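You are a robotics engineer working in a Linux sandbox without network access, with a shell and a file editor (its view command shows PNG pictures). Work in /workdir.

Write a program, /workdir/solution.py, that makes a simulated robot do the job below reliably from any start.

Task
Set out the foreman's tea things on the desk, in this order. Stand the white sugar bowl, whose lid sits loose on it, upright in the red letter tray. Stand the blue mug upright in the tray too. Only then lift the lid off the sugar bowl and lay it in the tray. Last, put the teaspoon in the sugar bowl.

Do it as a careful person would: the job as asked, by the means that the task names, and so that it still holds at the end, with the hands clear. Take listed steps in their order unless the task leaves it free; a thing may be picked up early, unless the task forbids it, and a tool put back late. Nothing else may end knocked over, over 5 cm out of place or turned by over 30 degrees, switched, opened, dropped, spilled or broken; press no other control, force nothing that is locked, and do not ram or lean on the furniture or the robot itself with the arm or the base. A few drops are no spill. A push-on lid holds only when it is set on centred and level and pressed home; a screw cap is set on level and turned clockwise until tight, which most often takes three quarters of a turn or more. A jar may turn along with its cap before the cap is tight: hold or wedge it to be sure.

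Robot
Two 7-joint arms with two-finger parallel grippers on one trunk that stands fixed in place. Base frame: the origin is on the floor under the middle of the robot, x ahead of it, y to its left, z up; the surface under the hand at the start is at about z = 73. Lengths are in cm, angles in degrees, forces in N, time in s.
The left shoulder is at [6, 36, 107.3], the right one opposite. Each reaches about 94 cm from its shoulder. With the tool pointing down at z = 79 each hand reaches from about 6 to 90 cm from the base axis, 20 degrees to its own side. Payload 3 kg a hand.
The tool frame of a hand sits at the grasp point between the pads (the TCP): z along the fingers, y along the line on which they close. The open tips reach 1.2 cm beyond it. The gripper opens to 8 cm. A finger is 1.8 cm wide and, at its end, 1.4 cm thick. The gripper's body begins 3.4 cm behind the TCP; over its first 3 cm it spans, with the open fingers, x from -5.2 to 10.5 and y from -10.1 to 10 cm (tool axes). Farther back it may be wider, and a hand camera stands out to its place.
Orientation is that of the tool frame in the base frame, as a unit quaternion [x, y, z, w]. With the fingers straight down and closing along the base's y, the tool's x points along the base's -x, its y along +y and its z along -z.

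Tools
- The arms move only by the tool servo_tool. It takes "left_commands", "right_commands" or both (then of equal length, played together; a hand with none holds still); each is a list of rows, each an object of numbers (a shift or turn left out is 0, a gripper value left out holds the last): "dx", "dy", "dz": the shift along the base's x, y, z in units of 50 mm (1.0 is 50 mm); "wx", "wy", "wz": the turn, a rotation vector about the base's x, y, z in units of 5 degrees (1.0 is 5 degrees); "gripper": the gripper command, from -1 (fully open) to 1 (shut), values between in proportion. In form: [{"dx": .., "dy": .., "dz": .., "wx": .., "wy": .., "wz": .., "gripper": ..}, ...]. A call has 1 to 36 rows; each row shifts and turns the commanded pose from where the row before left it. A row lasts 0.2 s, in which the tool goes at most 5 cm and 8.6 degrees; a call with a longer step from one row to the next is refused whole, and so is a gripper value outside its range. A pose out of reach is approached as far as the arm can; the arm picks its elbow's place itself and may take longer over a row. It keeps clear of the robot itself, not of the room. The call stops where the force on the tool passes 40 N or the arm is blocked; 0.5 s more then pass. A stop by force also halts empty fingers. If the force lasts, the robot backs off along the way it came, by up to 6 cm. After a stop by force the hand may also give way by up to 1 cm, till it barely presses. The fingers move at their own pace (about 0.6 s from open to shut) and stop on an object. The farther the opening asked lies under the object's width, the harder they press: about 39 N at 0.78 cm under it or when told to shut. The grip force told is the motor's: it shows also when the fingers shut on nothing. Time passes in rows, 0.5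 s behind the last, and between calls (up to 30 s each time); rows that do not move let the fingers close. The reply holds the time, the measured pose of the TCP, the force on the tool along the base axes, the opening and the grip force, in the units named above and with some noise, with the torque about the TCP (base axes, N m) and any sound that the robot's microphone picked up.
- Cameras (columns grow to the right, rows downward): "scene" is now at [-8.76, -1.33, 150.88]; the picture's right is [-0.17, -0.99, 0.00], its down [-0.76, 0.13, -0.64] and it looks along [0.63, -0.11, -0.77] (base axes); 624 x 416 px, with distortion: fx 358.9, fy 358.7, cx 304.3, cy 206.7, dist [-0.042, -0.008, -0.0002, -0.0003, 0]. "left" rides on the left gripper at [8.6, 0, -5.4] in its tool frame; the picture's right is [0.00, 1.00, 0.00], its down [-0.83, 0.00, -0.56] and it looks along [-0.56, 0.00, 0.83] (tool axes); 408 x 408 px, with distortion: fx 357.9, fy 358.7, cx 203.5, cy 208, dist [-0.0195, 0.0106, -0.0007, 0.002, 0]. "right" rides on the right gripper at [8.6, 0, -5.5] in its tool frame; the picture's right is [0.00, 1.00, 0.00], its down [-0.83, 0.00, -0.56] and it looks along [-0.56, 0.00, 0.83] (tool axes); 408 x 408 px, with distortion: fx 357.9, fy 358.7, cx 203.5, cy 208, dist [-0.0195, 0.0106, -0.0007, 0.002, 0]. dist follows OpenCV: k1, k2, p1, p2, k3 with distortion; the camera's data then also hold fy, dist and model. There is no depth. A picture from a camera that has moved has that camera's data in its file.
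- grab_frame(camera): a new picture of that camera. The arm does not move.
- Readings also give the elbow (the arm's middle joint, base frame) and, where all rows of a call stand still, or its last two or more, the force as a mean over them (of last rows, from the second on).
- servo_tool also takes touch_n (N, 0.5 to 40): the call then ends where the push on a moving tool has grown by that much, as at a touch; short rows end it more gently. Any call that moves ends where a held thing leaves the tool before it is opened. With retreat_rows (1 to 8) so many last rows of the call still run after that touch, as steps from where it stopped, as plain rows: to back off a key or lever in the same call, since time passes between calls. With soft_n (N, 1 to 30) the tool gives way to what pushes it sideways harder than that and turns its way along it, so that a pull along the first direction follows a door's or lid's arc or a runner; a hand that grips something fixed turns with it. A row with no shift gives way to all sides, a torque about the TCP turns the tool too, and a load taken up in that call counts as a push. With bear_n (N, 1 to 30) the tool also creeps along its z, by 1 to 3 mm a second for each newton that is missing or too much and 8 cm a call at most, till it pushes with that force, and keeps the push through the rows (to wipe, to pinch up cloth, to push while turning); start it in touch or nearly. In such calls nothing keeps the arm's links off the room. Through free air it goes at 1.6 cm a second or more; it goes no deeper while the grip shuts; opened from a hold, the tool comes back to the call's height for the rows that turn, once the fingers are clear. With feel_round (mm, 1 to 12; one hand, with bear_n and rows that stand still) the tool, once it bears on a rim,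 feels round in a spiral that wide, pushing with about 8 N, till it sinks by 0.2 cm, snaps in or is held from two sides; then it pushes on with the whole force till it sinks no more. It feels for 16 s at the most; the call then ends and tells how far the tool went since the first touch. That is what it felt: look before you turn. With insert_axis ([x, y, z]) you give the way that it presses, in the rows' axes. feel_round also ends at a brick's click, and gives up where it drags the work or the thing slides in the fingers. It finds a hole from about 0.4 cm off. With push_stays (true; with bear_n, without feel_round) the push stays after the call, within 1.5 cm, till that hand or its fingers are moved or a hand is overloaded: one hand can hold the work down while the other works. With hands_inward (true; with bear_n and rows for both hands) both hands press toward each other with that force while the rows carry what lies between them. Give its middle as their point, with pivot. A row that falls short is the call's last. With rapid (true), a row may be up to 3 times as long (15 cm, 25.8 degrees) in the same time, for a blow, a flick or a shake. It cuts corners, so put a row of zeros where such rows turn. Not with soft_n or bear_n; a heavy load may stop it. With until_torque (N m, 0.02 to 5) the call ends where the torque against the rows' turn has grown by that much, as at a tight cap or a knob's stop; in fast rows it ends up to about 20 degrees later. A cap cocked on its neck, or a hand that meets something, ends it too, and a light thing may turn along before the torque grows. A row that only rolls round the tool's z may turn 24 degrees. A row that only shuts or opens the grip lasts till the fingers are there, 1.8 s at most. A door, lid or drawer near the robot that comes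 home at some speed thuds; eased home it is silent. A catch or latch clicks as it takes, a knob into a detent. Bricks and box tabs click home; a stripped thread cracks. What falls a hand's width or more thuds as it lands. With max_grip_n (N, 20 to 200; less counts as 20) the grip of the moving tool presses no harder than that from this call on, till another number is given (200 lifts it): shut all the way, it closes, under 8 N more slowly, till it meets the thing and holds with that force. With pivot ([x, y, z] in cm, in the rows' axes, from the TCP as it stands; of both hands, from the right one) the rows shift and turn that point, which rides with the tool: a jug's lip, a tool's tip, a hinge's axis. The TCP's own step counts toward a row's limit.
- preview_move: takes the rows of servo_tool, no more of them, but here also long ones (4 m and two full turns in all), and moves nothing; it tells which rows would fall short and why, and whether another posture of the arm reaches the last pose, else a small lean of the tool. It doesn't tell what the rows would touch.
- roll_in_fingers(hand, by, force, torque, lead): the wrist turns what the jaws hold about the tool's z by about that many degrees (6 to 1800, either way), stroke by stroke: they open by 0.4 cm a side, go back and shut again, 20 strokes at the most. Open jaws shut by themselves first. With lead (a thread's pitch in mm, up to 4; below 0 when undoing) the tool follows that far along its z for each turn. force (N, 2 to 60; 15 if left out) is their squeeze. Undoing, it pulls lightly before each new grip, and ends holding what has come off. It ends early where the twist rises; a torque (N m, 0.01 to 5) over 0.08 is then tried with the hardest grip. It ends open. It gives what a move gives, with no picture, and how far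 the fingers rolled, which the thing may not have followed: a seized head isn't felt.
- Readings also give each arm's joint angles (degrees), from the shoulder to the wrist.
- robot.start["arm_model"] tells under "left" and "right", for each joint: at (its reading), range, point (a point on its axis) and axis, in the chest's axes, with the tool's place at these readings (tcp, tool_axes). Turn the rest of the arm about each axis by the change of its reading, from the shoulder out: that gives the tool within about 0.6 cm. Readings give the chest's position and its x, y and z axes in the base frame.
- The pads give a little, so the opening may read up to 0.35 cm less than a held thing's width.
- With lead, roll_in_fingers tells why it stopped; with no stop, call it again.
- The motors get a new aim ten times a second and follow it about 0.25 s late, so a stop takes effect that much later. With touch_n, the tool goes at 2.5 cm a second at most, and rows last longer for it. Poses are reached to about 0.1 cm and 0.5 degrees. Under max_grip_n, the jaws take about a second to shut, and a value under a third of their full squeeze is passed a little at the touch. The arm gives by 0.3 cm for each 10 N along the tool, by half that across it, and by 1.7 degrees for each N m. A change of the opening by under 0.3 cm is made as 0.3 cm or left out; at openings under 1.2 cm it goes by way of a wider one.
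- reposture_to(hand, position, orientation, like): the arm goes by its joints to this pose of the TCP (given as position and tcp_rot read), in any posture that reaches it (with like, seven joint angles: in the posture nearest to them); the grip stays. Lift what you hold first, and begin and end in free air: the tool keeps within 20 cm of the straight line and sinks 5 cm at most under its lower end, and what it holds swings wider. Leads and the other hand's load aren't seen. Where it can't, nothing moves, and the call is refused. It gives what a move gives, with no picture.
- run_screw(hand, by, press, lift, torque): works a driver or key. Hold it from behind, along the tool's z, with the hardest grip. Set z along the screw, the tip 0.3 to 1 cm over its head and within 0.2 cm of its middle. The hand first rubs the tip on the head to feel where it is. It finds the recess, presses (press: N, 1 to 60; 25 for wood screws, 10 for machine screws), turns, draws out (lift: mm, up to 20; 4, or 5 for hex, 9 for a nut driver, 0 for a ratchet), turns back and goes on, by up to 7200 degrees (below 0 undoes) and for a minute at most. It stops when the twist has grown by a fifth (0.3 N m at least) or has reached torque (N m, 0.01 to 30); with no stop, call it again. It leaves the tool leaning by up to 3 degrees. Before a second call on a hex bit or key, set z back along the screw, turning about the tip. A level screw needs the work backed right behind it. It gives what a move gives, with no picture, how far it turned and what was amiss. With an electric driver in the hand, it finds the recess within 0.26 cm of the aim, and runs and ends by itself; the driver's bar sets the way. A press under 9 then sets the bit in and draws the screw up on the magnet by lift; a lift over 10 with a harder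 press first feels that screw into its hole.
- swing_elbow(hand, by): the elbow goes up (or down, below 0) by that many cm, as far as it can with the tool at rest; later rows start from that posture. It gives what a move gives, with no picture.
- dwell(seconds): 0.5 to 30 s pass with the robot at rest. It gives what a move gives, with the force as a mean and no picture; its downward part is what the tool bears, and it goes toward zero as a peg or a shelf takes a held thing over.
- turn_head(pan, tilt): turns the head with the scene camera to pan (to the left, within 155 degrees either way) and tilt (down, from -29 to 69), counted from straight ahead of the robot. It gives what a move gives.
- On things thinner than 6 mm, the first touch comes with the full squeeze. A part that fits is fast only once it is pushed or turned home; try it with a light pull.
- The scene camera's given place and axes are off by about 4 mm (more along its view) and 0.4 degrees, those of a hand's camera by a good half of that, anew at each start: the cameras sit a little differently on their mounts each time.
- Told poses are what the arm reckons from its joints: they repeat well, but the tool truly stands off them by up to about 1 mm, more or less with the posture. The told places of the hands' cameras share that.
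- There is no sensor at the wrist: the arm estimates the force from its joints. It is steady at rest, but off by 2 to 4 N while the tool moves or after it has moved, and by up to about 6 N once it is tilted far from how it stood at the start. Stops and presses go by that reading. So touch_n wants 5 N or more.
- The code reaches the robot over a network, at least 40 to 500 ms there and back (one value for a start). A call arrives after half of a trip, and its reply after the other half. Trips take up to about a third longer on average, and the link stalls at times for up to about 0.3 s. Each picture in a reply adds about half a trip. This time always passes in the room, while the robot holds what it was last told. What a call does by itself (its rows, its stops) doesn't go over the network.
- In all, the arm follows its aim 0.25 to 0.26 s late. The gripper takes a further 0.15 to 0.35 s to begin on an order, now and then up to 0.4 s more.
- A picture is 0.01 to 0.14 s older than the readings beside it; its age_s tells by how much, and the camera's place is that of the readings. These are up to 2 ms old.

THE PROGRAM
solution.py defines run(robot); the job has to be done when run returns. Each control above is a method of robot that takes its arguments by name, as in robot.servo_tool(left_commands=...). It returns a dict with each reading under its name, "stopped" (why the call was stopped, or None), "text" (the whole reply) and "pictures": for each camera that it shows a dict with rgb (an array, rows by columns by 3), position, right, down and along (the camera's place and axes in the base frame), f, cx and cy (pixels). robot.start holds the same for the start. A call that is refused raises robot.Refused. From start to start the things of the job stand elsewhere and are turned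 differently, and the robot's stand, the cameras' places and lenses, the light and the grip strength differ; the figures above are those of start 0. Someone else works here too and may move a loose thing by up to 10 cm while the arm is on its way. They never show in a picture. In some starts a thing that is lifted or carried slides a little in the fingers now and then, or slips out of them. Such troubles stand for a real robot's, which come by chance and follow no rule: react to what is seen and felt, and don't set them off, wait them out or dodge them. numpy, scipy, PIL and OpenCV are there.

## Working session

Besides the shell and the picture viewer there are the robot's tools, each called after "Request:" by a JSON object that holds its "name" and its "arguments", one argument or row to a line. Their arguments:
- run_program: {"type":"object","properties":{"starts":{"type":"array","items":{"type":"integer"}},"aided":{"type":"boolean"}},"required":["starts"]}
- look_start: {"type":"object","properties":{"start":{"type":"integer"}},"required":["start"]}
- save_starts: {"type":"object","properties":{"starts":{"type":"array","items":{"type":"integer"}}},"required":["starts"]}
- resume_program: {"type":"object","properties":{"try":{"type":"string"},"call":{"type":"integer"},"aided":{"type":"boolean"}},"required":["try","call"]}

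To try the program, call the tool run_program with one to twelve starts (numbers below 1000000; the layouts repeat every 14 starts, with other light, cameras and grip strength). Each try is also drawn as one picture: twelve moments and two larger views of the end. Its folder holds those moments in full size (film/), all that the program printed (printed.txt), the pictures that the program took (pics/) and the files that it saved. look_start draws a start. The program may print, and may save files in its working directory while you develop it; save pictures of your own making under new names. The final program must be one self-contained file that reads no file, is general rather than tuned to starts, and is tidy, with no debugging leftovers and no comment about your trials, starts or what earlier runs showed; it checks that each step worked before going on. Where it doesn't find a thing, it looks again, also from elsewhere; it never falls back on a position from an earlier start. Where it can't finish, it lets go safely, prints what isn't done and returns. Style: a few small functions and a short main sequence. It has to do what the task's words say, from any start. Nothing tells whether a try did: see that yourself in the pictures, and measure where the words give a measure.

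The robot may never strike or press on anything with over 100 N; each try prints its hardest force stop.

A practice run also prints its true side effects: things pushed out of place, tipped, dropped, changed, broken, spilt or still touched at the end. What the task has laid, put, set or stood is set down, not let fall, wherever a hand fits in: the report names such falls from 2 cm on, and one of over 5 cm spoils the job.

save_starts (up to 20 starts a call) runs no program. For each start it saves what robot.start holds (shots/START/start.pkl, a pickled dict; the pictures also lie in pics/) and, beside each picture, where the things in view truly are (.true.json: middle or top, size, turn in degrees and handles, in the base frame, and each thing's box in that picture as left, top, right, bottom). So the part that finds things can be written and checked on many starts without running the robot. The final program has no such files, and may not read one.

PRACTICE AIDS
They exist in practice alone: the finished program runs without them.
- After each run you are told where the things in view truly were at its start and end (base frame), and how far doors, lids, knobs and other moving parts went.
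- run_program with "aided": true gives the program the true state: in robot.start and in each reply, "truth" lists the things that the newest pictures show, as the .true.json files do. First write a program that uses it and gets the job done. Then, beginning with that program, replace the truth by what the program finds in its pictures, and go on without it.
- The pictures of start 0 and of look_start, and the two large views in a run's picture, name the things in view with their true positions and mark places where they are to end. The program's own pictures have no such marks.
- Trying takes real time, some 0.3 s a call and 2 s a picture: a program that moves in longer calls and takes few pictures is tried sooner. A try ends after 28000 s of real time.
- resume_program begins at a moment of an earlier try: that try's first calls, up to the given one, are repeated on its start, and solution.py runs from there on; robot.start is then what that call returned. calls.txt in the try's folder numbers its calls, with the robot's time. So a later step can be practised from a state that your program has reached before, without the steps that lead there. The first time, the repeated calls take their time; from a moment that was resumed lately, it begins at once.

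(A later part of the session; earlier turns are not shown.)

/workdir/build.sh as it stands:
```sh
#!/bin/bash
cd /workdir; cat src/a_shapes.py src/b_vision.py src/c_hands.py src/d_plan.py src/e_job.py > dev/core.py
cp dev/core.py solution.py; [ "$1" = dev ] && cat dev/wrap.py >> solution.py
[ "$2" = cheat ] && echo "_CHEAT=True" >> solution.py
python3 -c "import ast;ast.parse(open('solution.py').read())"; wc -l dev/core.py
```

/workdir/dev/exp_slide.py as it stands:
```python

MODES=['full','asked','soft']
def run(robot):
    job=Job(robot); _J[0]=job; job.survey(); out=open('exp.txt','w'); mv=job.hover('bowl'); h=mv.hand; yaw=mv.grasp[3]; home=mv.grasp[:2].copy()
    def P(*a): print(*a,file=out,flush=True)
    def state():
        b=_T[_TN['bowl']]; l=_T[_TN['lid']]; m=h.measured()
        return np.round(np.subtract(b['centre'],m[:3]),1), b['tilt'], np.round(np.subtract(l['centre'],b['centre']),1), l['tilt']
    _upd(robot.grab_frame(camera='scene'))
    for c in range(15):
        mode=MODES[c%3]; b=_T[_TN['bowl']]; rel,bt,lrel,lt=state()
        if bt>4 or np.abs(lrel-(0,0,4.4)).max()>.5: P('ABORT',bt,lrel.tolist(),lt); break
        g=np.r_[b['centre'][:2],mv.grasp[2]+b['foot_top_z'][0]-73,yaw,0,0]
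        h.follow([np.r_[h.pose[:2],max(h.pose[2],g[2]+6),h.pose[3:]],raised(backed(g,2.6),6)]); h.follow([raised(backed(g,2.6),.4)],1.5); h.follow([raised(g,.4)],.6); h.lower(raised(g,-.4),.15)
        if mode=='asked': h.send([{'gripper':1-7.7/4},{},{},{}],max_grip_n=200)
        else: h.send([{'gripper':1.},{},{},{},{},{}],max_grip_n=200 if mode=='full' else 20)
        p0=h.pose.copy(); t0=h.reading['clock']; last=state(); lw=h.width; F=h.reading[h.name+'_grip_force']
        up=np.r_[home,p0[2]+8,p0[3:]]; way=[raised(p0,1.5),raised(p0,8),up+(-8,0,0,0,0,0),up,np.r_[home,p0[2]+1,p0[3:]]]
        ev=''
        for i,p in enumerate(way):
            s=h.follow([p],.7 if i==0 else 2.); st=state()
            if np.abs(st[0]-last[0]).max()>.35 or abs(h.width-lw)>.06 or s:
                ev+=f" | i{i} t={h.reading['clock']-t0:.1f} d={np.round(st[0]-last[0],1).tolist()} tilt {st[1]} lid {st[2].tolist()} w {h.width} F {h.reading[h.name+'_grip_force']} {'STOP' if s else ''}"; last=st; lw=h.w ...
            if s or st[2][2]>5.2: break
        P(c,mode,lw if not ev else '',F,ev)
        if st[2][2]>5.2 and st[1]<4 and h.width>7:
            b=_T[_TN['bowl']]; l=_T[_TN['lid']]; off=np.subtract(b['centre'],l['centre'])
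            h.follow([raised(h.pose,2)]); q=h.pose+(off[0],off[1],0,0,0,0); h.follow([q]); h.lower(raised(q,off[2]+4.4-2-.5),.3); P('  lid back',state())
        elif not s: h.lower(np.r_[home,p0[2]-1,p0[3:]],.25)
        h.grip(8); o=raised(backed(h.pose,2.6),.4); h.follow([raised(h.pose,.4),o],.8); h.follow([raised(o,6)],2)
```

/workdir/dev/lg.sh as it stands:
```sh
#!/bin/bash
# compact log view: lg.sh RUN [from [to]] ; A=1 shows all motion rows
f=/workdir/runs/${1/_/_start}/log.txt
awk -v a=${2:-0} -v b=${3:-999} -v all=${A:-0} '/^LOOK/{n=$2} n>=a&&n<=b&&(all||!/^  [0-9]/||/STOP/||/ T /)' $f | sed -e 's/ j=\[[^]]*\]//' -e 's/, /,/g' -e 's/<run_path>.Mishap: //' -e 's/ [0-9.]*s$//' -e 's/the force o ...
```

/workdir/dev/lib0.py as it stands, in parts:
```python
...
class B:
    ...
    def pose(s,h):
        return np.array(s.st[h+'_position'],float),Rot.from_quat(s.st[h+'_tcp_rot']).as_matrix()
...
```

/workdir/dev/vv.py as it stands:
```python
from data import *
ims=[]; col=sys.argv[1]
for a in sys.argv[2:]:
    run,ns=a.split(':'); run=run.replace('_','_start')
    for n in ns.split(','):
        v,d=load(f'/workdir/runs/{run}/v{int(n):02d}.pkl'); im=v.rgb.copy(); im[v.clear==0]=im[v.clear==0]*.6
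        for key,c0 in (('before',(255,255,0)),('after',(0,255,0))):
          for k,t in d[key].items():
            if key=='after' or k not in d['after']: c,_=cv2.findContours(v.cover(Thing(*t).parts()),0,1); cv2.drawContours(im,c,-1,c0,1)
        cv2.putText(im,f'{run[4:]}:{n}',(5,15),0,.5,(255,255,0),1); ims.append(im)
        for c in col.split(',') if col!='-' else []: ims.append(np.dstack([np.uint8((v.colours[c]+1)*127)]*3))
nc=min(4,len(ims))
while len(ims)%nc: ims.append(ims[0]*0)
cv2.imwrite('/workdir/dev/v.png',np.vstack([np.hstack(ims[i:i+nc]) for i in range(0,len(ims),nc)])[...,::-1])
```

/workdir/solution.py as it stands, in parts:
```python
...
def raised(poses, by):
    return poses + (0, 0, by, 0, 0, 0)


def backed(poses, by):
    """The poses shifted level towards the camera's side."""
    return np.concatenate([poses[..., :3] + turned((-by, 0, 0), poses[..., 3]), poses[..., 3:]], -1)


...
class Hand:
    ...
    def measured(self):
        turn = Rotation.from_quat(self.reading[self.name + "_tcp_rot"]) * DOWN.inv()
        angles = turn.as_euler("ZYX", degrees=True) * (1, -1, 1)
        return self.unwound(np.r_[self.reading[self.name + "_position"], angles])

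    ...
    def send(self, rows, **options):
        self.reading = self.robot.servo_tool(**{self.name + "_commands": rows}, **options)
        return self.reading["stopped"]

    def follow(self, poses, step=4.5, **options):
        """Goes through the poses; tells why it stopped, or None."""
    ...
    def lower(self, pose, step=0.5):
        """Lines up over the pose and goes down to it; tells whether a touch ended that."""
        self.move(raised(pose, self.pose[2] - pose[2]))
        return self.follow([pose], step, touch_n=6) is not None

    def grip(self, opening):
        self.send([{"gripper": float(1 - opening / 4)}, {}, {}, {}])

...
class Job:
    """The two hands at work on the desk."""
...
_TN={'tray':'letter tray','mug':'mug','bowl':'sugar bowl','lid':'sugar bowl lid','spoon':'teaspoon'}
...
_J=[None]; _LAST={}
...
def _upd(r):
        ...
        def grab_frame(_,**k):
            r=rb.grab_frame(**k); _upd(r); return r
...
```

Request:
{"name": "run_program", "arguments": {
  "starts": [0,3,4,8,1,2],
  "aided": true
}}

```text
start 0: the program ran to its end; ended at 341 s after 224 calls; force stops 0; side effects: sugar bowl was let fall 5 cm into its place; picture: runs/012_start0/film.png
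truly, at the start (base frame, cm): sugar bowl middle [73.0, 3.0, 76.2], turned 180.0 degrees; card tray top [68.6, -41.1, 73.4], turned 170.0 degrees; mug middle [66.2, 22.2, 77.7], turned 176.0 degrees; sugar bowl lid middle [73.0, 3.0, 80.6], turned 180.0 degrees; teaspoon middle [65.2, 34.4, 73.7], turned -170.0 degrees; letter tray middle [68.6, -41.1, 76.2], turned 170.0 degrees
truly, at the end (base frame, cm): sugar bowl middle [72.8, 3.0, 76.2], turned 176.0 degrees; card tray top [68.6, -41.1, 73.4], turned 170.0 degrees; mug middle [66.2, 22.2, 77.7], turned 176.0 degrees; sugar bowl lid middle [72.9, 3.0, 80.6], turned 176.0 degrees; teaspoon middle [65.2, 34.4, 73.7], turned -170.0 degrees; monitor middle [108.0, 10.0, 94.3], turned -90.0 degrees
truly, parts that move: monitor power button slides from 0 (shut) to 2 (open) mm: -0 at the start, -0 to -0 on the way, -0 at the end

start 3: the program ran to its end; ended at 405 s after 231 calls; force stops 0; side effects: none; picture: runs/012_start3/film.png
truly, at the start (base frame, cm): sugar bowl middle [73.0, 3.0, 76.2], turned 180.0 degrees; card tray top [71.2, -28.7, 73.4], turned 11.0 degrees; mug middle [61.0, 37.8, 77.7], turned 51.0 degrees; sugar bowl lid middle [73.0, 3.0, 80.6], turned -180.0 degrees; teaspoon middle [62.1, 19.0, 73.7], turned 108.0 degrees; letter tray middle [71.2, -28.7, 76.2], turned 11.0 degrees
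truly, at the end (base frame, cm): sugar bowl middle [72.6, 2.9, 76.2], turned 176.0 degrees; card tray top [71.2, -28.7, 73.4], turned 11.0 degrees; mug middle [61.0, 37.8, 77.7], turned 51.0 degrees; sugar bowl lid middle [72.6, 2.9, 80.6], turned 177.0 degrees; teaspoon middle [62.1, 19.0, 73.7], turned 108.0 degrees; letter tray middle [71.2, -28.7, 76.2], turned 11.0 degrees; monitor middle [108.0, 10.0, 94.3], turned -90.0 degrees
truly, parts that move: monitor power button slides from 0 (shut) to 2 (open) mm: -0 at the start, -0 to -0 on the way, -0 at the end

start 4: the program ran to its end; ended at 347 s after 225 calls; force stops 0; side effects: sugar bowl was dropped, not set down; sugar bowl was let fall 6 cm into its place; picture: runs/012_start4/film.png
truly, at the start (base frame, cm): sugar bowl middle [73.0, 13.0, 76.2], turned 180.0 degrees; card tray top [70.9, -12.6, 73.4], turned 84.0 degrees; mug middle [91.3, 24.2, 77.7], turned 107.0 degrees; sugar bowl lid middle [73.0, 13.0, 80.6], turned 180.0 degrees; teaspoon middle [60.2, 8.0, 73.7], turned -164.0 degrees; letter tray middle [70.9, -12.6, 76.2], turned 84.0 degrees
truly, at the end (base frame, cm): sugar bowl middle [72.9, 13.3, 76.2], turned 177.0 degrees; card tray top [70.9, -12.6, 73.4], turned 84.0 degrees; mug middle [91.3, 24.2, 77.7], turned 107.0 degrees; sugar bowl lid middle [72.9, 13.3, 80.6], turned 179.0 degrees; teaspoon middle [60.2, 8.0, 73.7], turned -164.0 degrees; letter tray middle [70.9, -12.6, 76.2], turned 84.0 degrees; monitor middle [108.0, 20.0, 94.3], turned -90.0 degrees
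truly, parts that move: monitor power button slides from 0 (shut) to 2 (open) mm: -0 at the start, -0 to -0 on the way, -0 at the end

start 8: the program ran to its end; ended at 353 s after 220 calls; force stops 0; side effects: sugar bowl was dropped, not set down; sugar bowl was let fall 5 cm into its place; picture: runs/012_start8/film.png
truly, at the start (base frame, cm): sugar bowl middle [73.0, 13.0, 76.2], turned 180.0 degrees; card tray top [70.2, -23.0, 73.4], turned -180.0 degrees; mug middle [66.4, 52.6, 77.7], turned 56.0 degrees; sugar bowl lid middle [73.0, 13.0, 80.6], turned -180.0 degrees; teaspoon middle [72.5, 24.5, 73.7], turned 7.0 degrees; letter tray middle [70.2, -23.0, 76.2], turned -180.0 degrees
truly, at the end (base frame, cm): sugar bowl middle [72.9, 12.9, 76.2], turned 176.0 degrees; card tray top [70.2, -23.0, 73.4], turned -180.0 degrees; mug middle [66.4, 52.6, 77.7], turned 56.0 degrees; sugar bowl lid middle [72.9, 12.9, 80.6], turned 177.0 degrees; teaspoon middle [72.5, 24.5, 73.7], turned 7.0 degrees; monitor middle [108.0, 20.0, 94.3], turned -90.0 degrees; letter tray middle [70.2, -23.0, 76.2], turned -180.0 degrees
truly, parts that move: monitor power button slides from 0 (shut) to 2 (open) mm: -0 at the start, -0 to -0 on the way, -0 at the end

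start 1: the program crashed; ended at 54 s after 25 calls; force stops 0; side effects: none; picture: runs/012_start1/film.png
truly, at the start (base frame, cm): sugar bowl middle [73.0, 13.0, 76.2], turned 180.0 degrees; card tray top [73.1, -27.0, 73.4], turned 10.0 degrees; mug middle [76.1, 48.8, 77.7], turned -43.0 degrees; sugar bowl lid middle [73.0, 13.0, 80.6], turned 180.0 degrees; teaspoon middle [78.3, 30.0, 73.7], turned 140.0 degrees; letter tray middle [73.1, -27.0, 76.2], turned 10.0 degrees; handset middle [103.4, -31.7, 79.6], turned -100.0 degrees
truly, at the end (base frame, cm): sugar bowl middle [73.0, 13.0, 76.2], turned 180.0 degrees; mug middle [76.1, 48.8, 77.7], turned -43.0 degrees; sugar bowl lid middle [73.0, 13.0, 80.6], turned 180.0 degrees; teaspoon middle [78.3, 30.0, 73.7], turned 140.0 degrees; monitor power button middle [104.5, -4.0, 84.8], slid to -0.0 (shut 0.0, open 0.2); letter tray middle [73.1, -27.0, 76.2], turned 10.0 degrees; monitor middle [108.0, 20.0, 94.3], turned -90.0 degrees
truly, parts that move: desk phone zero key slides from 0 (shut) to 2 (open) mm: -0 at the start, -0 to -0 on the way, -0 at the end; monitor power button slides from 0 (shut) to 2 (open) mm: -0 at the start, -0 to -0 on the way, -0 at the end
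Traceback (most recent call last):
  File "solution.py", line 1017, in run
    h.follow([np.r_[h.pose[:2],max(h.pose[2],g[2]+6),h.pose[3:]],raised(backed(g,2.6),6)]); h.follow([raised(backed(g,2.6),.4)],1.5); h.follow([raised(g,.4)],.6); h.lower(raised(g,-.4),.15)
                                                                                                                                                                   ~~~~~~~^^^^^^^^^^^^^^^^^^^
  File "solution.py", line 480, in lower
    self.move(raised(pose, self.pose[2] - pose[2]))
    ~~~~~~~~~^^^^^^^^^^^^^^^^^^^^^^^^^^^^^^^^^^^^^^
  File "solution.py", line 476, in move
    raise Mishap(stopped)
<run_path>.Mishap: the arm fell short

start 2: the program crashed; ended at 56 s after 25 calls; force stops 0; side effects: none; picture: runs/012_start2/film.png
truly, at the start (base frame, cm): sugar bowl middle [73.0, 13.0, 76.2], turned 180.0 degrees; card tray top [71.5, -30.0, 73.4], turned 13.0 degrees; mug middle [88.1, 41.2, 77.7], turned -106.0 degrees; sugar bowl lid middle [73.0, 13.0, 80.6], turned -180.0 degrees; teaspoon middle [60.4, 47.1, 73.7], turned -102.0 degrees; letter tray middle [71.5, -30.0, 76.2], turned 13.0 degrees
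truly, at the end (base frame, cm): sugar bowl middle [73.0, 13.0, 76.2], turned 180.0 degrees; mug middle [88.1, 41.2, 77.7], turned -106.0 degrees; sugar bowl lid middle [73.0, 13.0, 80.6], turned -180.0 degrees; teaspoon middle [60.4, 47.1, 73.7], turned -102.0 degrees; monitor power button middle [104.5, -4.0, 84.8], slid to -0.0 (shut 0.0, open 0.2); letter tray middle [71.5, -30.0, 76.2], turned 13.0 degrees; monitor middle [108.0, 20.0, 94.3], turned -90.0 degrees
truly, parts that move: monitor power button slides from 0 (shut) to 2 (open) mm: -0 at the start, -0 to -0 on the way, -0 at the end
Traceback (most recent call last):
  File "solution.py", line 1017, in run
    h.follow([np.r_[h.pose[:2],max(h.pose[2],g[2]+6),h.pose[3:]],raised(backed(g,2.6),6)]); h.follow([raised(backed(g,2.6),.4)],1.5); h.follow([raised(g,.4)],.6); h.lower(raised(g,-.4),.15)
                                                                                                                                                                   ~~~~~~~^^^^^^^^^^^^^^^^^^^
  File "solution.py", line 480, in lower
    self.move(raised(pose, self.pose[2] - pose[2]))
    ~~~~~~~~~^^^^^^^^^^^^^^^^^^^^^^^^^^^^^^^^^^^^^^
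  File "solution.py", line 476, in move
    raise Mishap(stopped)
<run_path>.Mishap: the arm fell short
```

```bash
cd /workdir; for s in 0 3 4 8; do echo == $s; cat runs/012_start$s/exp.txt | sed 's/, /,/g' | awk '{ if (index($0,"|")||index($0,"lid back")||index($0,"ABORT")) print; else printf "[%s %s %s %s] ", $1,substr($2,1,1),$3,$4 }'; echo; done
```

```text
== 0
[0 f 7.94 36.2] 1 asked  18.1  | i1 t=2.5 d=[0.8,0.4,-7.9] tilt 0 lid [0.0,-0.1,4.4] w 7.6 F 0.0 STOP
[2 s 7.96 18.5] [3 f 7.92 36.0] 4 asked  18.2  | i0 t=1.7 d=[-0.0,0.0,-0.2] tilt 0 lid [0.0,-0.1,4.4] w 7.87 F 18.6 
[5 s 7.97 18.0] 6 full  39.1  | i1 t=2.5 d=[0.0,0.0,-0.2] tilt 0 lid [0.0,-0.1,4.3] w 7.8 F 38.7 
[7 a 7.92 18.9] [8 s 7.97 18.1] 9 full  38.4  | i1 t=3.0 d=[0.0,0.0,-0.6] tilt 0 lid [0.0,0.0,4.4] w 7.67 F 38.6 
10 asked  18.6  | i2 t=4.1 d=[0.0,0.0,-0.6] tilt 1 lid [0.0,-0.1,4.4] w 7.72 F 38.5 STOP
[11 s 7.96 17.8] 12 full  36.6  | i1 t=3.2 d=[-0.0,0.0,-0.5] tilt 0 lid [0.0,0.0,4.3] w 7.72 F 38.7 
[13 a 7.97 18.1] [14 s 7.96 18.1] 
== 3
[0 f 7.94 30.9] [1 a 7.97 18.4] [2 s 7.97 18.1] [3 f 7.94 30.6] [4 a 7.97 18.9] 5 soft  17.7  | i0 t=1.9 d=[0.0,0.0,-0.1] tilt 0 lid [0.0,0.0,4.4] w 7.9 F 18.9 
6 full  32.0  | i0 t=1.4 d=[0.0,0.0,-0.1] tilt 0 lid [0.0,0.0,4.3] w 7.87 F 31.8 
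[7 a 7.97 18.3] [8 s 7.94 17.2] [9 f 7.92 32.2] [10 a 7.94 18.8] [11 s 7.97 18.1] [12 f 7.94 31.7] [13 a 7.94 18.4] [14 s 7.97 17.7] 
== 4
[0 f 7.96 34.8] [1 a 7.96 20.4] [2 s 7.96 20.4] [3 f 7.96 33.1] [4 a 7.96 20.5] [5 s 7.96 19.9] [6 f 7.88 35.0] [7 a 7.96 20.0] 8 soft  19.7  | i1 t=2.6 d=[-0.3,-0.1,-7.9] tilt 0 lid [0.3,0.1,12.0] w 7.7 F 19.0 
  lid back (array([-0. , 0.2,-4.5]),0,array([ 0.1,-0.2, 5.5]),0)
9 full  33.3  | i1 t=2.8 d=[0.0,0.1,-8.0] tilt 0 lid [-0.1,-0.1,4.4] w 2.99 F 0.0 STOP
[10 a 7.96 20.7] [11 s 7.96 19.8] 12 full  33.1  | i1 t=3.1 d=[1.9,1.9,-6.8] tilt 39 lid [-1.8,-1.9,10.7] w 7.63 F 34.2 
[13 a 7.96 20.6] [14 s 7.96 19.9] 
== 8
0 full  33.3  | i0 t=1.4 d=[0.0,0.0,-1.4] tilt 0 lid [0.0,0.0,4.3] w 7.7 F 24.4 
1 asked  19.6  | i2 t=4.5 d=[0.3,0.1,-7.4] tilt 0 lid [-0.3,-0.1,11.3] w 7.62 F 30.6 STOP
  lid back (array([ 0.1,-0.1,-4.4]),0,array([-0.1, 0. , 5.4]),1)
2 soft  20.0  | i1 t=2.6 d=[-0.2,0.0,-7.8] tilt 0 lid [0.0,-0.1,4.4] w 6.89 F 0.0 STOP
[3 f 7.95 33.0] [4 a 7.95 20.3] [5 s 7.95 20.4] [6 f 7.95 32.8] [7 a 7.95 20.2] [8 s 7.95 20.0] [9 f 7.95 33.4] 10 asked  19.5  | i0 t=1.7 d=[-0.1,0.1,-1.4] tilt 0 lid [0.1,0.0,4.3] w 7.67 F 31.4  | i1 t=2.4 d=[0.1,0.0,0.0] tilt 0 lid [0.0,0.0,4.3] w 7.64 F 32.2 STOP
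11 soft  19.9  | i2 t=4.7 d=[0.7,-0.2,-7.7] tilt 1 lid [-0.6,0.2,11.4] w 7.67 F 18.9 
  lid back (array([ 0.2,-0.1,-4.4]),0,array([-0.2, 0.2, 5.4]),1)
12 full  35.1  | i1 t=3.4 d=[0.0,0.0,-0.3] tilt 1 lid [0.0,0.1,4.3] w 7.76 F 34.8 
[13 a 7.98 20.4] 14 soft  20.5  | i1 t=2.6 d=[-0.1,-0.0,-8.0] tilt 0 lid [0.0,0.0,4.4] w 6.8 F 0.1 STOP
```

```bash
cd /workdir && grep -l "left the tool" runs/*/log.txt runs/*/printed.txt 2>/dev/null | head -20; grep -h "left the tool" runs/00*/printed.txt | cut -c1-70 | sort | uniq -c
./build.sh dev; python3 - <<'EOF'
s=open('/workdir/dev/exp_slide.py').read()
s=s.replace("MODES=['full','asked','soft']","MODES=['rim','rim','rim']")
s=s.replace("h.follow([raised(backed(g,2.6),.4)],1.5); h.follow([raised(g,.4)],.6); h.lower(raised(g,-.4),.15)","h.follow([raised(backed(g,2.6),.4)],1.5); h.follow([raised(g,.4)],.6); h.follow([raised(g,.3)],.6)")
s=s.replace("200 if mode=='full' else 20","200")
s=s.replace("yaw=mv.grasp[3];","yaw=mv.grasp[3] if mv.grasp[4]==0 else 0;").replace("mv.grasp[2]+b","79.35+b")
open('/workdir/dev/exp_slide2.py','w').write(s)
EOF
cat dev/exp_slide2.py >> solution.py
```

```text
runs/008_start0/log.txt
runs/008_start4/log.txt
runs/009_start0/log.txt
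runs/009_start4/log.txt
runs/012_start0/log.txt
runs/012_start4/log.txt
runs/012_start8/log.txt
runs/008_start0/printed.txt
runs/008_start4/printed.txt
runs/009_start0/printed.txt
runs/009_start4/printed.txt
      1 bowl: stopped in row 4 (left hand): the held thing left the tool; the 
      1 bowl: stopped in row 4 (right hand): the held thing left the tool; the
      1 bowl: stopped in row 9 (right hand): the held thing left the tool; the
      1 mug: stopped in row 11 (left hand): the held thing left the tool; the 
      1 spoon: stopped in row 5 (left hand): the held thing left the tool; the
924 dev/core.py
```

Request:
{"name": "run_program", "arguments": {
  "starts": [0,4,8],
  "aided": true
}}

```text
start 0: the program ran to its end; ended at 155 s after 100 calls; force stops 0; side effects: sugar bowl lid was dropped, not set down; sugar bowl was dropped, not set down; sugar bowl was let fall 6 cm into its place; sugar bowl lid was let fall 5 cm into its place; picture: runs/013_start0/film.png
truly, at the start (base frame, cm): sugar bowl middle [73.0, 3.0, 76.2], turned 180.0 degrees; card tray top [68.6, -41.1, 73.4], turned 170.0 degrees; mug middle [66.2, 22.2, 77.7], turned 176.0 degrees; sugar bowl lid middle [73.0, 3.0, 80.6], turned 180.0 degrees; teaspoon middle [65.2, 34.4, 73.7], turned -170.0 degrees; letter tray middle [68.6, -41.1, 76.2], turned 170.0 degrees
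truly, at the end (base frame, cm): sugar bowl middle [66.2, 3.5, 76.2], turned -167.0 degrees; card tray top [68.6, -41.1, 73.4], turned 170.0 degrees; mug middle [66.2, 22.2, 77.7], turned 176.0 degrees; sugar bowl lid middle [75.0, 0.2, 74.8], turned 152.0 degrees; teaspoon middle [65.2, 34.4, 73.7], turned -170.0 degrees; monitor middle [108.0, 10.0, 94.3], turned -90.0 degrees
truly, parts that move: monitor power button slides from 0 (shut) to 2 (open) mm: -0 at the start, -0 to -0 on the way, -0 at the end

start 4: the program ran to its end; ended at 334 s after 232 calls; force stops 1, the hardest at 40 N; side effects: none; picture: runs/013_start4/film.png
truly, at the start (base frame, cm): sugar bowl middle [73.0, 13.0, 76.2], turned 180.0 degrees; card tray top [70.9, -12.6, 73.4], turned 84.0 degrees; mug middle [91.3, 24.2, 77.7], turned 107.0 degrees; sugar bowl lid middle [73.0, 13.0, 80.6], turned 180.0 degrees; teaspoon middle [60.2, 8.0, 73.7], turned -164.0 degrees; letter tray middle [70.9, -12.6, 76.2], turned 84.0 degrees
truly, at the end (base frame, cm): sugar bowl middle [72.9, 13.1, 76.2], turned -180.0 degrees; card tray top [70.9, -12.6, 73.4], turned 84.0 degrees; mug middle [91.3, 24.2, 77.7], turned 107.0 degrees; sugar bowl lid middle [72.9, 13.2, 80.6], turned 179.0 degrees; teaspoon middle [60.2, 8.0, 73.7], turned -164.0 degrees; letter tray middle [70.9, -12.6, 76.2], turned 84.0 degrees; monitor middle [108.0, 20.0, 94.3], turned -90.0 degrees
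truly, parts that move: monitor power button slides from 0 (shut) to 2 (open) mm: -0 at the start, -0 to -0 on the way, -0 at the end

start 8: the program ran to its end; ended at 338 s after 219 calls; force stops 0; side effects: sugar bowl was let fall 5 cm into its place; picture: runs/013_start8/film.png
truly, at the start (base frame, cm): sugar bowl middle [73.0, 13.0, 76.2], turned 180.0 degrees; card tray top [70.2, -23.0, 73.4], turned -180.0 degrees; mug middle [66.4, 52.6, 77.7], turned 56.0 degrees; sugar bowl lid middle [73.0, 13.0, 80.6], turned -180.0 degrees; teaspoon middle [72.5, 24.5, 73.7], turned 7.0 degrees; letter tray middle [70.2, -23.0, 76.2], turned -180.0 degrees
truly, at the end (base frame, cm): sugar bowl middle [73.0, 12.9, 76.2], turned 173.0 degrees; card tray top [70.2, -23.0, 73.4], turned -180.0 degrees; mug middle [66.4, 52.6, 77.7], turned 56.0 degrees; sugar bowl lid middle [73.1, 12.8, 80.6], turned 175.0 degrees; teaspoon middle [72.5, 24.5, 73.7], turned 7.0 degrees; monitor middle [108.0, 20.0, 94.3], turned -90.0 degrees; letter tray middle [70.2, -23.0, 76.2], turned -180.0 degrees
truly, parts that move: monitor power button slides from 0 (shut) to 2 (open) mm: -0 at the start, -0 to -0 on the way, -0 at the end
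```

```bash
cd /workdir; for s in 0 4 8; do echo == $s; cat runs/013_start$s/exp.txt | sed 's/, /,/g' | awk '{ if (index($0,"|")||index($0,"lid back")||index($0,"ABORT")) print; else printf "[%s %s %s %s] ", $1,substr($2,1,1),$3,$4 }'; echo; done
```

```text
== 0
0 rim  38.7  | i1 t=2.5 d=[-0.2,-1.3,-8.1] tilt 0 lid [0.0,0.1,4.4] w 6.77 F 0.0 STOP
[1 r 7.79 39.3] [2 r 7.79 39.3] [3 r 7.79 39.2] 4 rim  38.8  | i1 t=2.7 d=[0.0,0.0,-0.4] tilt 0 lid [0.0,0.0,4.7] w 7.74 F 36.1 
5 rim  38.8  | i2 t=4.1 d=[1.7,-5.5,-6.8] tilt 82 lid [-1.6,5.6,11.2] w 7.72 F 37.7 
ABORT 0 [8.8,-3.3,-1.4] 0

== 4
[0 r 7.78 34.6] 1 rim  35.1  | i4 t=6.8 d=[0.0,0.0,-0.4] tilt 0 lid [0.0,0.0,4.5] w 7.67 F 30.1 
[2 r 7.67 35.0] [3 r 7.7 35.0] [4 r 7.7 34.8] [5 r 7.67 35.1] 6 rim  34.9  | i2 t=4.1 d=[-0.1,-0.0,-0.5] tilt 2 lid [0.1,0.1,4.5] w 7.67 F 34.7 
[7 r 7.7 34.7] 8 rim  34.6  | i1 t=2.5 d=[0.3,0.1,-0.7] tilt 4 lid [-0.3,0.0,4.5] w 7.63 F 32.6 
[9 r 7.78 35.3] [10 r 7.78 35.2] [11 r 7.78 34.7] [12 r 7.74 35.7] [13 r 7.78 35.1] 14 rim  34.8  | i4 t=7.0 d=[0.0,0.0,-0.2] tilt 0 lid [0.0,0.0,4.4] w 7.7 F 33.2 

== 8
[0 r 7.73 34.8] [1 r 7.73 35.4] [2 r 7.7 35.0] [3 r 7.73 35.3] [4 r 7.7 34.8] [5 r 7.7 34.6] 6 rim  34.5  | i0 t=1.2 d=[-0.4,-0.2,-1.8] tilt 0 lid [0.0,0.1,4.4] w 7.73 F 0.0  | i1 t=2.4 d=[0.2,0.3,-0.5] tilt 0 lid [0.1,0.1,4.3] w 1.88 F 35.6 STOP
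[7 r 7.7 35.4] 8 rim  34.6  | i2 t=4.4 d=[0.1,0.1,-0.4] tilt 1 lid [0.0,-0.1,4.6] w 7.64 F 33.5  | i4 t=7.3 d=[0.1,0.1,-0.4] tilt 5 lid [-0.2,-0.1,4.6] w 7.62 F 33.1 
[9 r 7.67 34.4] 10 rim  34.7  | i1 t=2.8 d=[-0.5,-0.0,-8.1] tilt 0 lid [0.0,0.0,4.4] w 2.38 F 0.0 STOP
11 rim  34.8  | i3 t=5.6 d=[-0.3,-0.1,-0.6] tilt 5 lid [0.3,0.1,4.6] w 7.64 F 33.6 
[12 r 7.73 35.1] 13 rim  35.3  | i0 t=1.5 d=[0.1,0.1,-1.6] tilt 0 lid [-0.1,0.0,4.4] w 6.75 F 0.1 STOP
[14 r 7.73 34.9] 
```

```bash
cd /workdir && ./build.sh dev && cat > dev/exp_slide3.py <<'EOF'

MODES={'cone':-.15,'rim':.3}
def run(robot):
    job=Job(robot); _J[0]=job; out=open('exp.txt','w'); h=job.hands['left']; yaw=0
    def P(*a): print(*a,file=out,flush=True)
    def state():
        b=_T[_TN['bowl']]; l=_T[_TN['lid']]; m=h.measured()
        return np.round(np.subtract(b['centre'],m[:3]),1), b['tilt'], np.round(np.subtract(l['centre'],b['centre']),1), l['tilt']
    _upd(robot.grab_frame(camera='scene')); fresh=True; home=np.array(_T[_TN['bowl']]['centre'][:2])
    for c in range(60):
        mode=list(MODES)[c%len(MODES)]; b=_T[_TN['bowl']]; rel,bt,lrel,lt=state()
        if bt>4 or np.abs(lrel-(0,0,4.4)).max()>.5: P('ABORT',bt,lrel.tolist(),lt); break
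        g=np.r_[b['centre'][:2],79.35+MODES[mode],yaw,0,0]
        if fresh:
            h.follow([np.r_[h.pose[:2],max(h.pose[2],g[2]+6),h.pose[3:]],raised(backed(g,2.6),6)]); h.follow([raised(backed(g,2.6),.4)],1.5); h.follow([raised(g,.4),g],.6)
        else: h.follow([g],.3)
        h.send([{'gripper':1.},{},{},{}])
        p0=h.pose.copy(); last=state(); lw=h.width
        up=np.r_[home,p0[2]+3.5,p0[3:]]
        s=h.follow([raised(p0,1.5),up,up+(-5,0,0,0,0,0),up+(0,3,0,0,0,0),up+(-5,0,0,0,0,0),up],1.1); st=state(); d=st[0]-last[0]
        kind='capture' if st[2][2]>5.4 else 'out' if d[2]<-2 or s else 'slide' if d[2]<-.15 else 'ok'
        P(c,mode,kind,lw,h.width,d[2],st[1],st[2][2]); fresh=kind!='ok'
        if kind=='capture':
            b=_T[_TN['bowl']]; l=_T[_TN['lid']]; off=np.subtract(b['centre'],l['centre'])
            q=h.pose+(off[0],off[1],0,0,0,0); h.follow([q]); h.lower(raised(q,off[2]+4.4-.5),.3)
        elif kind!='out': h.follow([np.r_[home,p0[2]-d[2],p0[3:]]],.7)
        h.grip(8)
        if fresh: o=raised(backed(h.pose,2.6),.4); h.follow([raised(h.pose,.4),o],.8); h.follow([raised(o,6)],2)
EOF
cat dev/exp_slide3.py >> solution.py
```

```text
924 dev/core.py
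```

Request:
{"name": "run_program", "arguments": {
  "starts": [0,4,8],
  "aided": true
}}

```text
start 0: the program ran to its end; ended at 745 s after 348 calls; force stops 0; side effects: none; picture: runs/014_start0/film.png
truly, at the start (base frame, cm): sugar bowl middle [73.0, 3.0, 76.2], turned 180.0 degrees; card tray top [68.6, -41.1, 73.4], turned 170.0 degrees; mug middle [66.2, 22.2, 77.7], turned 176.0 degrees; sugar bowl lid middle [73.0, 3.0, 80.6], turned 180.0 degrees; teaspoon middle [65.2, 34.4, 73.7], turned -170.0 degrees; letter tray middle [68.6, -41.1, 76.2], turned 170.0 degrees
truly, at the end (base frame, cm): sugar bowl middle [73.0, 3.1, 76.2], turned -167.0 degrees; card tray top [68.6, -41.1, 73.4], turned 170.0 degrees; mug middle [66.2, 22.2, 77.7], turned 176.0 degrees; sugar bowl lid middle [73.1, 3.1, 80.6], turned -165.0 degrees; teaspoon middle [65.2, 34.4, 73.7], turned -170.0 degrees; letter tray middle [68.6, -41.1, 76.2], turned 170.0 degrees; monitor middle [108.0, 10.0, 94.3], turned -90.0 degrees

start 4: the program ran to its end; ended at 695 s after 336 calls; force stops 0; side effects: sugar bowl lid was dropped, not set down; sugar bowl lid was let fall 5 cm into its place; picture: runs/014_start4/film.png
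truly, at the start (base frame, cm): sugar bowl middle [73.0, 13.0, 76.2], turned 180.0 degrees; card tray top [70.9, -12.6, 73.4], turned 84.0 degrees; mug middle [91.3, 24.2, 77.7], turned 107.0 degrees; sugar bowl lid middle [73.0, 13.0, 80.6], turned 180.0 degrees; teaspoon middle [60.2, 8.0, 73.7], turned -164.0 degrees; letter tray middle [70.9, -12.6, 76.2], turned 84.0 degrees
truly, at the end (base frame, cm): sugar bowl middle [72.5, 12.9, 76.2], turned -169.0 degrees; card tray top [70.9, -12.6, 73.4], turned 84.0 degrees; mug middle [91.3, 24.2, 77.7], turned 107.0 degrees; sugar bowl lid middle [78.4, 16.4, 77.0], turned -162.0 degrees; teaspoon middle [60.2, 8.0, 73.7], turned -164.0 degrees; letter tray middle [70.9, -12.6, 76.2], turned 84.0 degrees; monitor power button middle [104.5, -4.0, 84.8], slid to -0.0 (shut 0.0, open 0.2); monitor middle [108.0, 20.0, 94.3], turned -90.0 degrees
truly, parts that move: monitor power button slides from 0 (shut) to 2 (open) mm: -0 at the start, -0 to -0 on the way, -0 at the end

start 8: the program ran to its end; ended at 652 s after 286 calls; force stops 0; side effects: none; picture: runs/014_start8/film.png
truly, at the start (base frame, cm): sugar bowl middle [73.0, 13.0, 76.2], turned 180.0 degrees; card tray top [70.2, -23.0, 73.4], turned -180.0 degrees; mug middle [66.4, 52.6, 77.7], turned 56.0 degrees; sugar bowl lid middle [73.0, 13.0, 80.6], turned -180.0 degrees; teaspoon middle [72.5, 24.5, 73.7], turned 7.0 degrees; letter tray middle [70.2, -23.0, 76.2], turned -180.0 degrees
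truly, at the end (base frame, cm): sugar bowl middle [73.4, 13.3, 76.2], turned -170.0 degrees; card tray top [70.2, -23.0, 73.4], turned -180.0 degrees; mug middle [66.4, 52.6, 77.7], turned 56.0 degrees; sugar bowl lid middle [73.5, 12.8, 81.2], turned -166.0 degrees; teaspoon middle [72.5, 24.5, 73.7], turned 7.0 degrees; monitor power button middle [104.5, -4.0, 84.8], slid to -0.0 (shut 0.0, open 0.2); letter tray middle [70.2, -23.0, 76.2], turned -180.0 degrees; monitor middle [108.0, 20.0, 94.3], turned -90.0 degrees
truly, parts that move: monitor power button slides from 0 (shut) to 2 (open) mm: -0 at the start, -0 to -0 on the way, -0 at the end
```

```bash
cd /workdir; for s in 0 4 8; do echo == $s; awk '{print $2,$3}' runs/014_start$s/exp.txt | sort | uniq -c | tr '\n' ';'; echo; grep -v " ok " runs/014_start$s/exp.txt | tr '\n' ';'; echo; done
```

```text
== 0
     27 cone ok;      1 cone out;      2 cone slide;     21 rim ok;      2 rim out;      7 rim slide;
4 cone slide 7.92 7.92 -0.20000000000000018 0 4.4;7 rim slide 7.8 7.68 -0.30000000000000027 0 4.4;11 rim out 7.75 0.0 -3.6000000000000005 0 4.4;13 rim slide 7.68 7.63 -0.30000000000000027 2 4.3;16 cone out 7.92 0.42 -3.5 0 4.4;17 rim slide 7.68 7.63 -0.40000000000000036 2 4.5;19 rim out 7.67 3.71 -3.6 0 4.4;27 rim slide 7.67 7.63 -0.30000000000000027 0 4.5;33 rim slide 7.67 7.63 -0.3999999999999999 2 4.4;44 cone slide 7.89 7.74 -0.30000000000000027 0 4.3;45 rim slide 7.68 7.63 -0.40000000000000036 2 4.5;55 rim slide 7.68 7.65 -0.5 2 4.4;
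== 4
      1 0 [5.9,;      2 cone capture;     18 cone ok;      5 cone out;      2 cone slide;      3 rim capture;     19 rim ok;      3 rim out;      2 rim slide;
2 cone out 7.92 1.69 -3.4 0 4.4;5 rim slide 7.81 7.74 -0.30000000000000027 0 4.3;7 rim out 7.78 1.84 -3.6 0 4.5;14 cone capture 7.96 7.7 -3.6 0 7.6;19 rim capture 7.74 7.7 -3.6 0 7.9;26 cone out 7.92 3.46 -3.6999999999999997 0 4.4;29 rim capture 7.7 7.67 -3.5 0 7.8;31 rim capture 7.7 7.7 -3.5 0 7.9;32 cone out 7.88 1.94 -3.5000000000000004 0 4.4;33 rim slide 7.67 7.63 -0.20000000000000018 1 4.4;36 cone slide 7.88 7.63 -0.6000000000000001 0 4.4;40 cone out 7.88 4.0 -3.6 0 4.4;43 rim out 7.67 1.01 -3.6 0 4.4;44 cone slide 7.88 7.74 -0.30000000000000027 0 4.3;46 cone out 7.88 3.67 -3.6 0 4.4;50 cone capture 7.96 7.67 -1.6 1 5.5;53 rim out 7.67 2.66 -3.6 0 0.8;ABORT 0 [5.9, 3.5, 0.8] 67;
== 8
      1 0 [0.1,;     21 cone ok;      2 cone out;      2 cone slide;     17 rim ok;      2 rim out;      5 rim slide;
1 rim out 7.95 7.0 -3.9 0 4.4;2 cone slide 7.92 7.81 -0.2999999999999998 0 4.3;15 rim slide 7.81 7.73 -0.20000000000000018 1 4.3;31 rim slide 7.73 7.64 -0.40000000000000036 2 4.6;33 rim slide 7.73 7.67 -1.0 0 5.3;34 cone out 7.9 1.88 -3.6000000000000005 0 4.4;35 rim slide 7.67 7.64 -0.5 2 4.4;37 rim slide 7.7 7.64 -0.40000000000000036 2 4.5;40 cone out 7.92 2.97 -3.7 0 4.4;45 rim out 7.67 6.66 -3.6 0 5.3;48 cone slide 7.81 7.62 -0.7000000000000002 5 4.8;ABORT 0 [0.1, -0.5, 5.0] 16;
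```

```bash
cd /workdir && dev/lg.sh 009_4 8 24 | grep -v " T " | cut -c1-150; cd dev && python3 vv.py - 009_4:13,18,20,22
```

```text
LOOK 8 2.2s | spoon q0.25 e=[0.09,0.13] 2 LOST ['bowl']
LOOK 9 1.9s | lidded bowl q0.17 e=[-0.32,-0.34] | spoon q0.16 e=[0.06,-0.11] -0
PLAN bowl left c=2.5 h=0 g=[67.1,5.0,79.4,-75.0,0.0] r=[61.2,-11.8,79.8,-140.0,0.0] goal=[61.2,-11.8,73.4],220
LOOK 10 1.4s | bowl q0.60 e=[-0.2,0.32] | lid q0.03 e=[-0.13,0.4] | spoon q0.27 e=[0.57,0.52] -0
PLAN bowl left c=4.2 h=0 g=[67.2,5.6,79.4,-75.0,0.0] r=[60.6,-17.2,79.8,-140.0,0.0] goal=[60.6,-17.2,73.4],220
MOVED bowl [67.4,5.3,76.2] 93.0 -> [72.9,4.9,76.2] 96.0 tilt 0
LOOK 11 0.6s LOST ['bowl']
MISHAP the bowl is not to be seen
LOOK 12 1.4s | bowl q0.64 e=[-0.44,0.18] | lid q0.57 e=[-0.42,0.24] | spoon q0.28 e=[-0.22,0.16] 0
PLAN bowl right c=4.8 h=2 g=[72.1,5.1,79.4,90.0,20.0] r=[79.9,-14.0,79.8,20.0,20.0] goal=[80.3,-13.9,73.4],20
LOOK 13 0.5s LOST ['bowl']
MISHAP the bowl is not to be seen
LOOK 14 0.5s | bowl q0.66 e=[-0.4,0.14]
PLAN bowl left c=5.3 h=0 g=[72.5,5.0,79.4,-75.0,0.0] r=[60.6,-17.2,79.8,-140.0,0.0] goal=[60.6,-17.2,73.4],220
LOOK 15 0.2s | bowl q0.60 e=[-0.2,0.35]
PLAN bowl left c=4.8 h=0 g=[72.7,5.3,79.4,-75.0,0.0] r=[60.6,-17.2,79.8,-140.0,0.0] goal=[60.6,-17.2,73.4],220
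LOOK 16 0.1s | bowl q0.46 e=[-0.12,0.31]
PLAN bowl left c=4.8 h=0 g=[72.8,5.2,79.4,-75.0,0.0] r=[60.6,-17.2,79.8,-140.0,0.0] goal=[60.6,-17.2,73.4],220
HELD bowl [72.8,5.0,77.7] 96.0 tilt 0 foot 74.4
PLAN bowl left c=4.2 h=0 g=[72.8,5.2,79.4,0.0,0.0] r=[60.6,-17.2,79.8,-140.0,0.0] goal=[60.6,-17.2,73.4],220
HELD bowl [72.3,4.9,76.2] 94.0 tilt 0 foot 73.0
  134.4 l n=13  [71.4,3.24,88.23,-81.65,0.09,0.07] F=[-0.1,-1.2,-2.3] w=2.45 STOP the held thing left the tool
MISHAP stopped in row 4 (left hand): the held thing left the tool
HELD bowl [72.3,4.9,76.2] 94.0 tilt 0 foot 73.0
RELEASE bowl
HELD bowl [72.3,4.9,76.2] 94.0 tilt 0 foot 73.0
LOOK 17 0.5s | bowl q0.65 e=[-0.43,0.09] | lid q0.58 e=[-0.35,0.16]
PLAN bowl left c=5.3 h=2 g=[71.5,5.0,79.4,-75.0,20.0] r=[60.8,-16.8,79.8,-120.0,20.0] goal=[60.6,-17.2,73.4],240
LOOK 18 0.4s | bowl q0.55 e=[-0.18,0.24] LOST ['lid']
MISHAP the lid is not to be seen
LOOK 19 1.6s | bowl q0.25 e=[-0.1,-0.01] | lid q0.53 e=[-0.16,-0.09] | spoon q0.17 e=[-0.06,-0.15] 0
PLAN bowl left c=5.5 h=2 g=[71.8,4.9,79.4,-105.0,20.0] r=[60.8,-16.8,79.8,-120.0,20.0] goal=[60.6,-17.2,73.4],240
LOOK 20 0.4s | bowl q0.56 e=[0.02,0.24] LOST ['lid']
MISHAP the lid is not to be seen
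LOOK 21 2.3s | bowl q0.23 e=[-0.14,0.01] | lid q0.54 e=[-0.16,-0.13] | spoon q0.20 e=[-0.26,-0.24] 0
PLAN bowl left c=5.9 h=1 g=[72.0,4.9,79.4,-90.0,10.0] r=[60.4,-17.1,79.8,-20.0,10.0] goal=[60.6,-17.2,73.4],340
LOOK 22 0.5s | bowl q0.58 e=[-0.06,0.22] LOST ['lid']
MISHAP the lid is not to be seen
LOOK 23 1.6s | bowl q0.25 e=[-0.18,0.02] | lid q0.53 e=[-0.16,-0.09] | spoon q0.19 e=[-0.2,-0.16] 0
PLAN bowl left c=6.3 h=1 g=[71.9,4.9,79.4,-120.0,10.0] r=[60.4,-17.1,79.8,-20.0,10.0] goal=[60.6,-17.2,73.4],340
LOOK 24 2.3s | bowl q0.53 e=[0.11,0.28] | spoon q0.30 e=[0.36,0.32] -0 LOST ['lid']
MISHAP the lid is not to be seen
```

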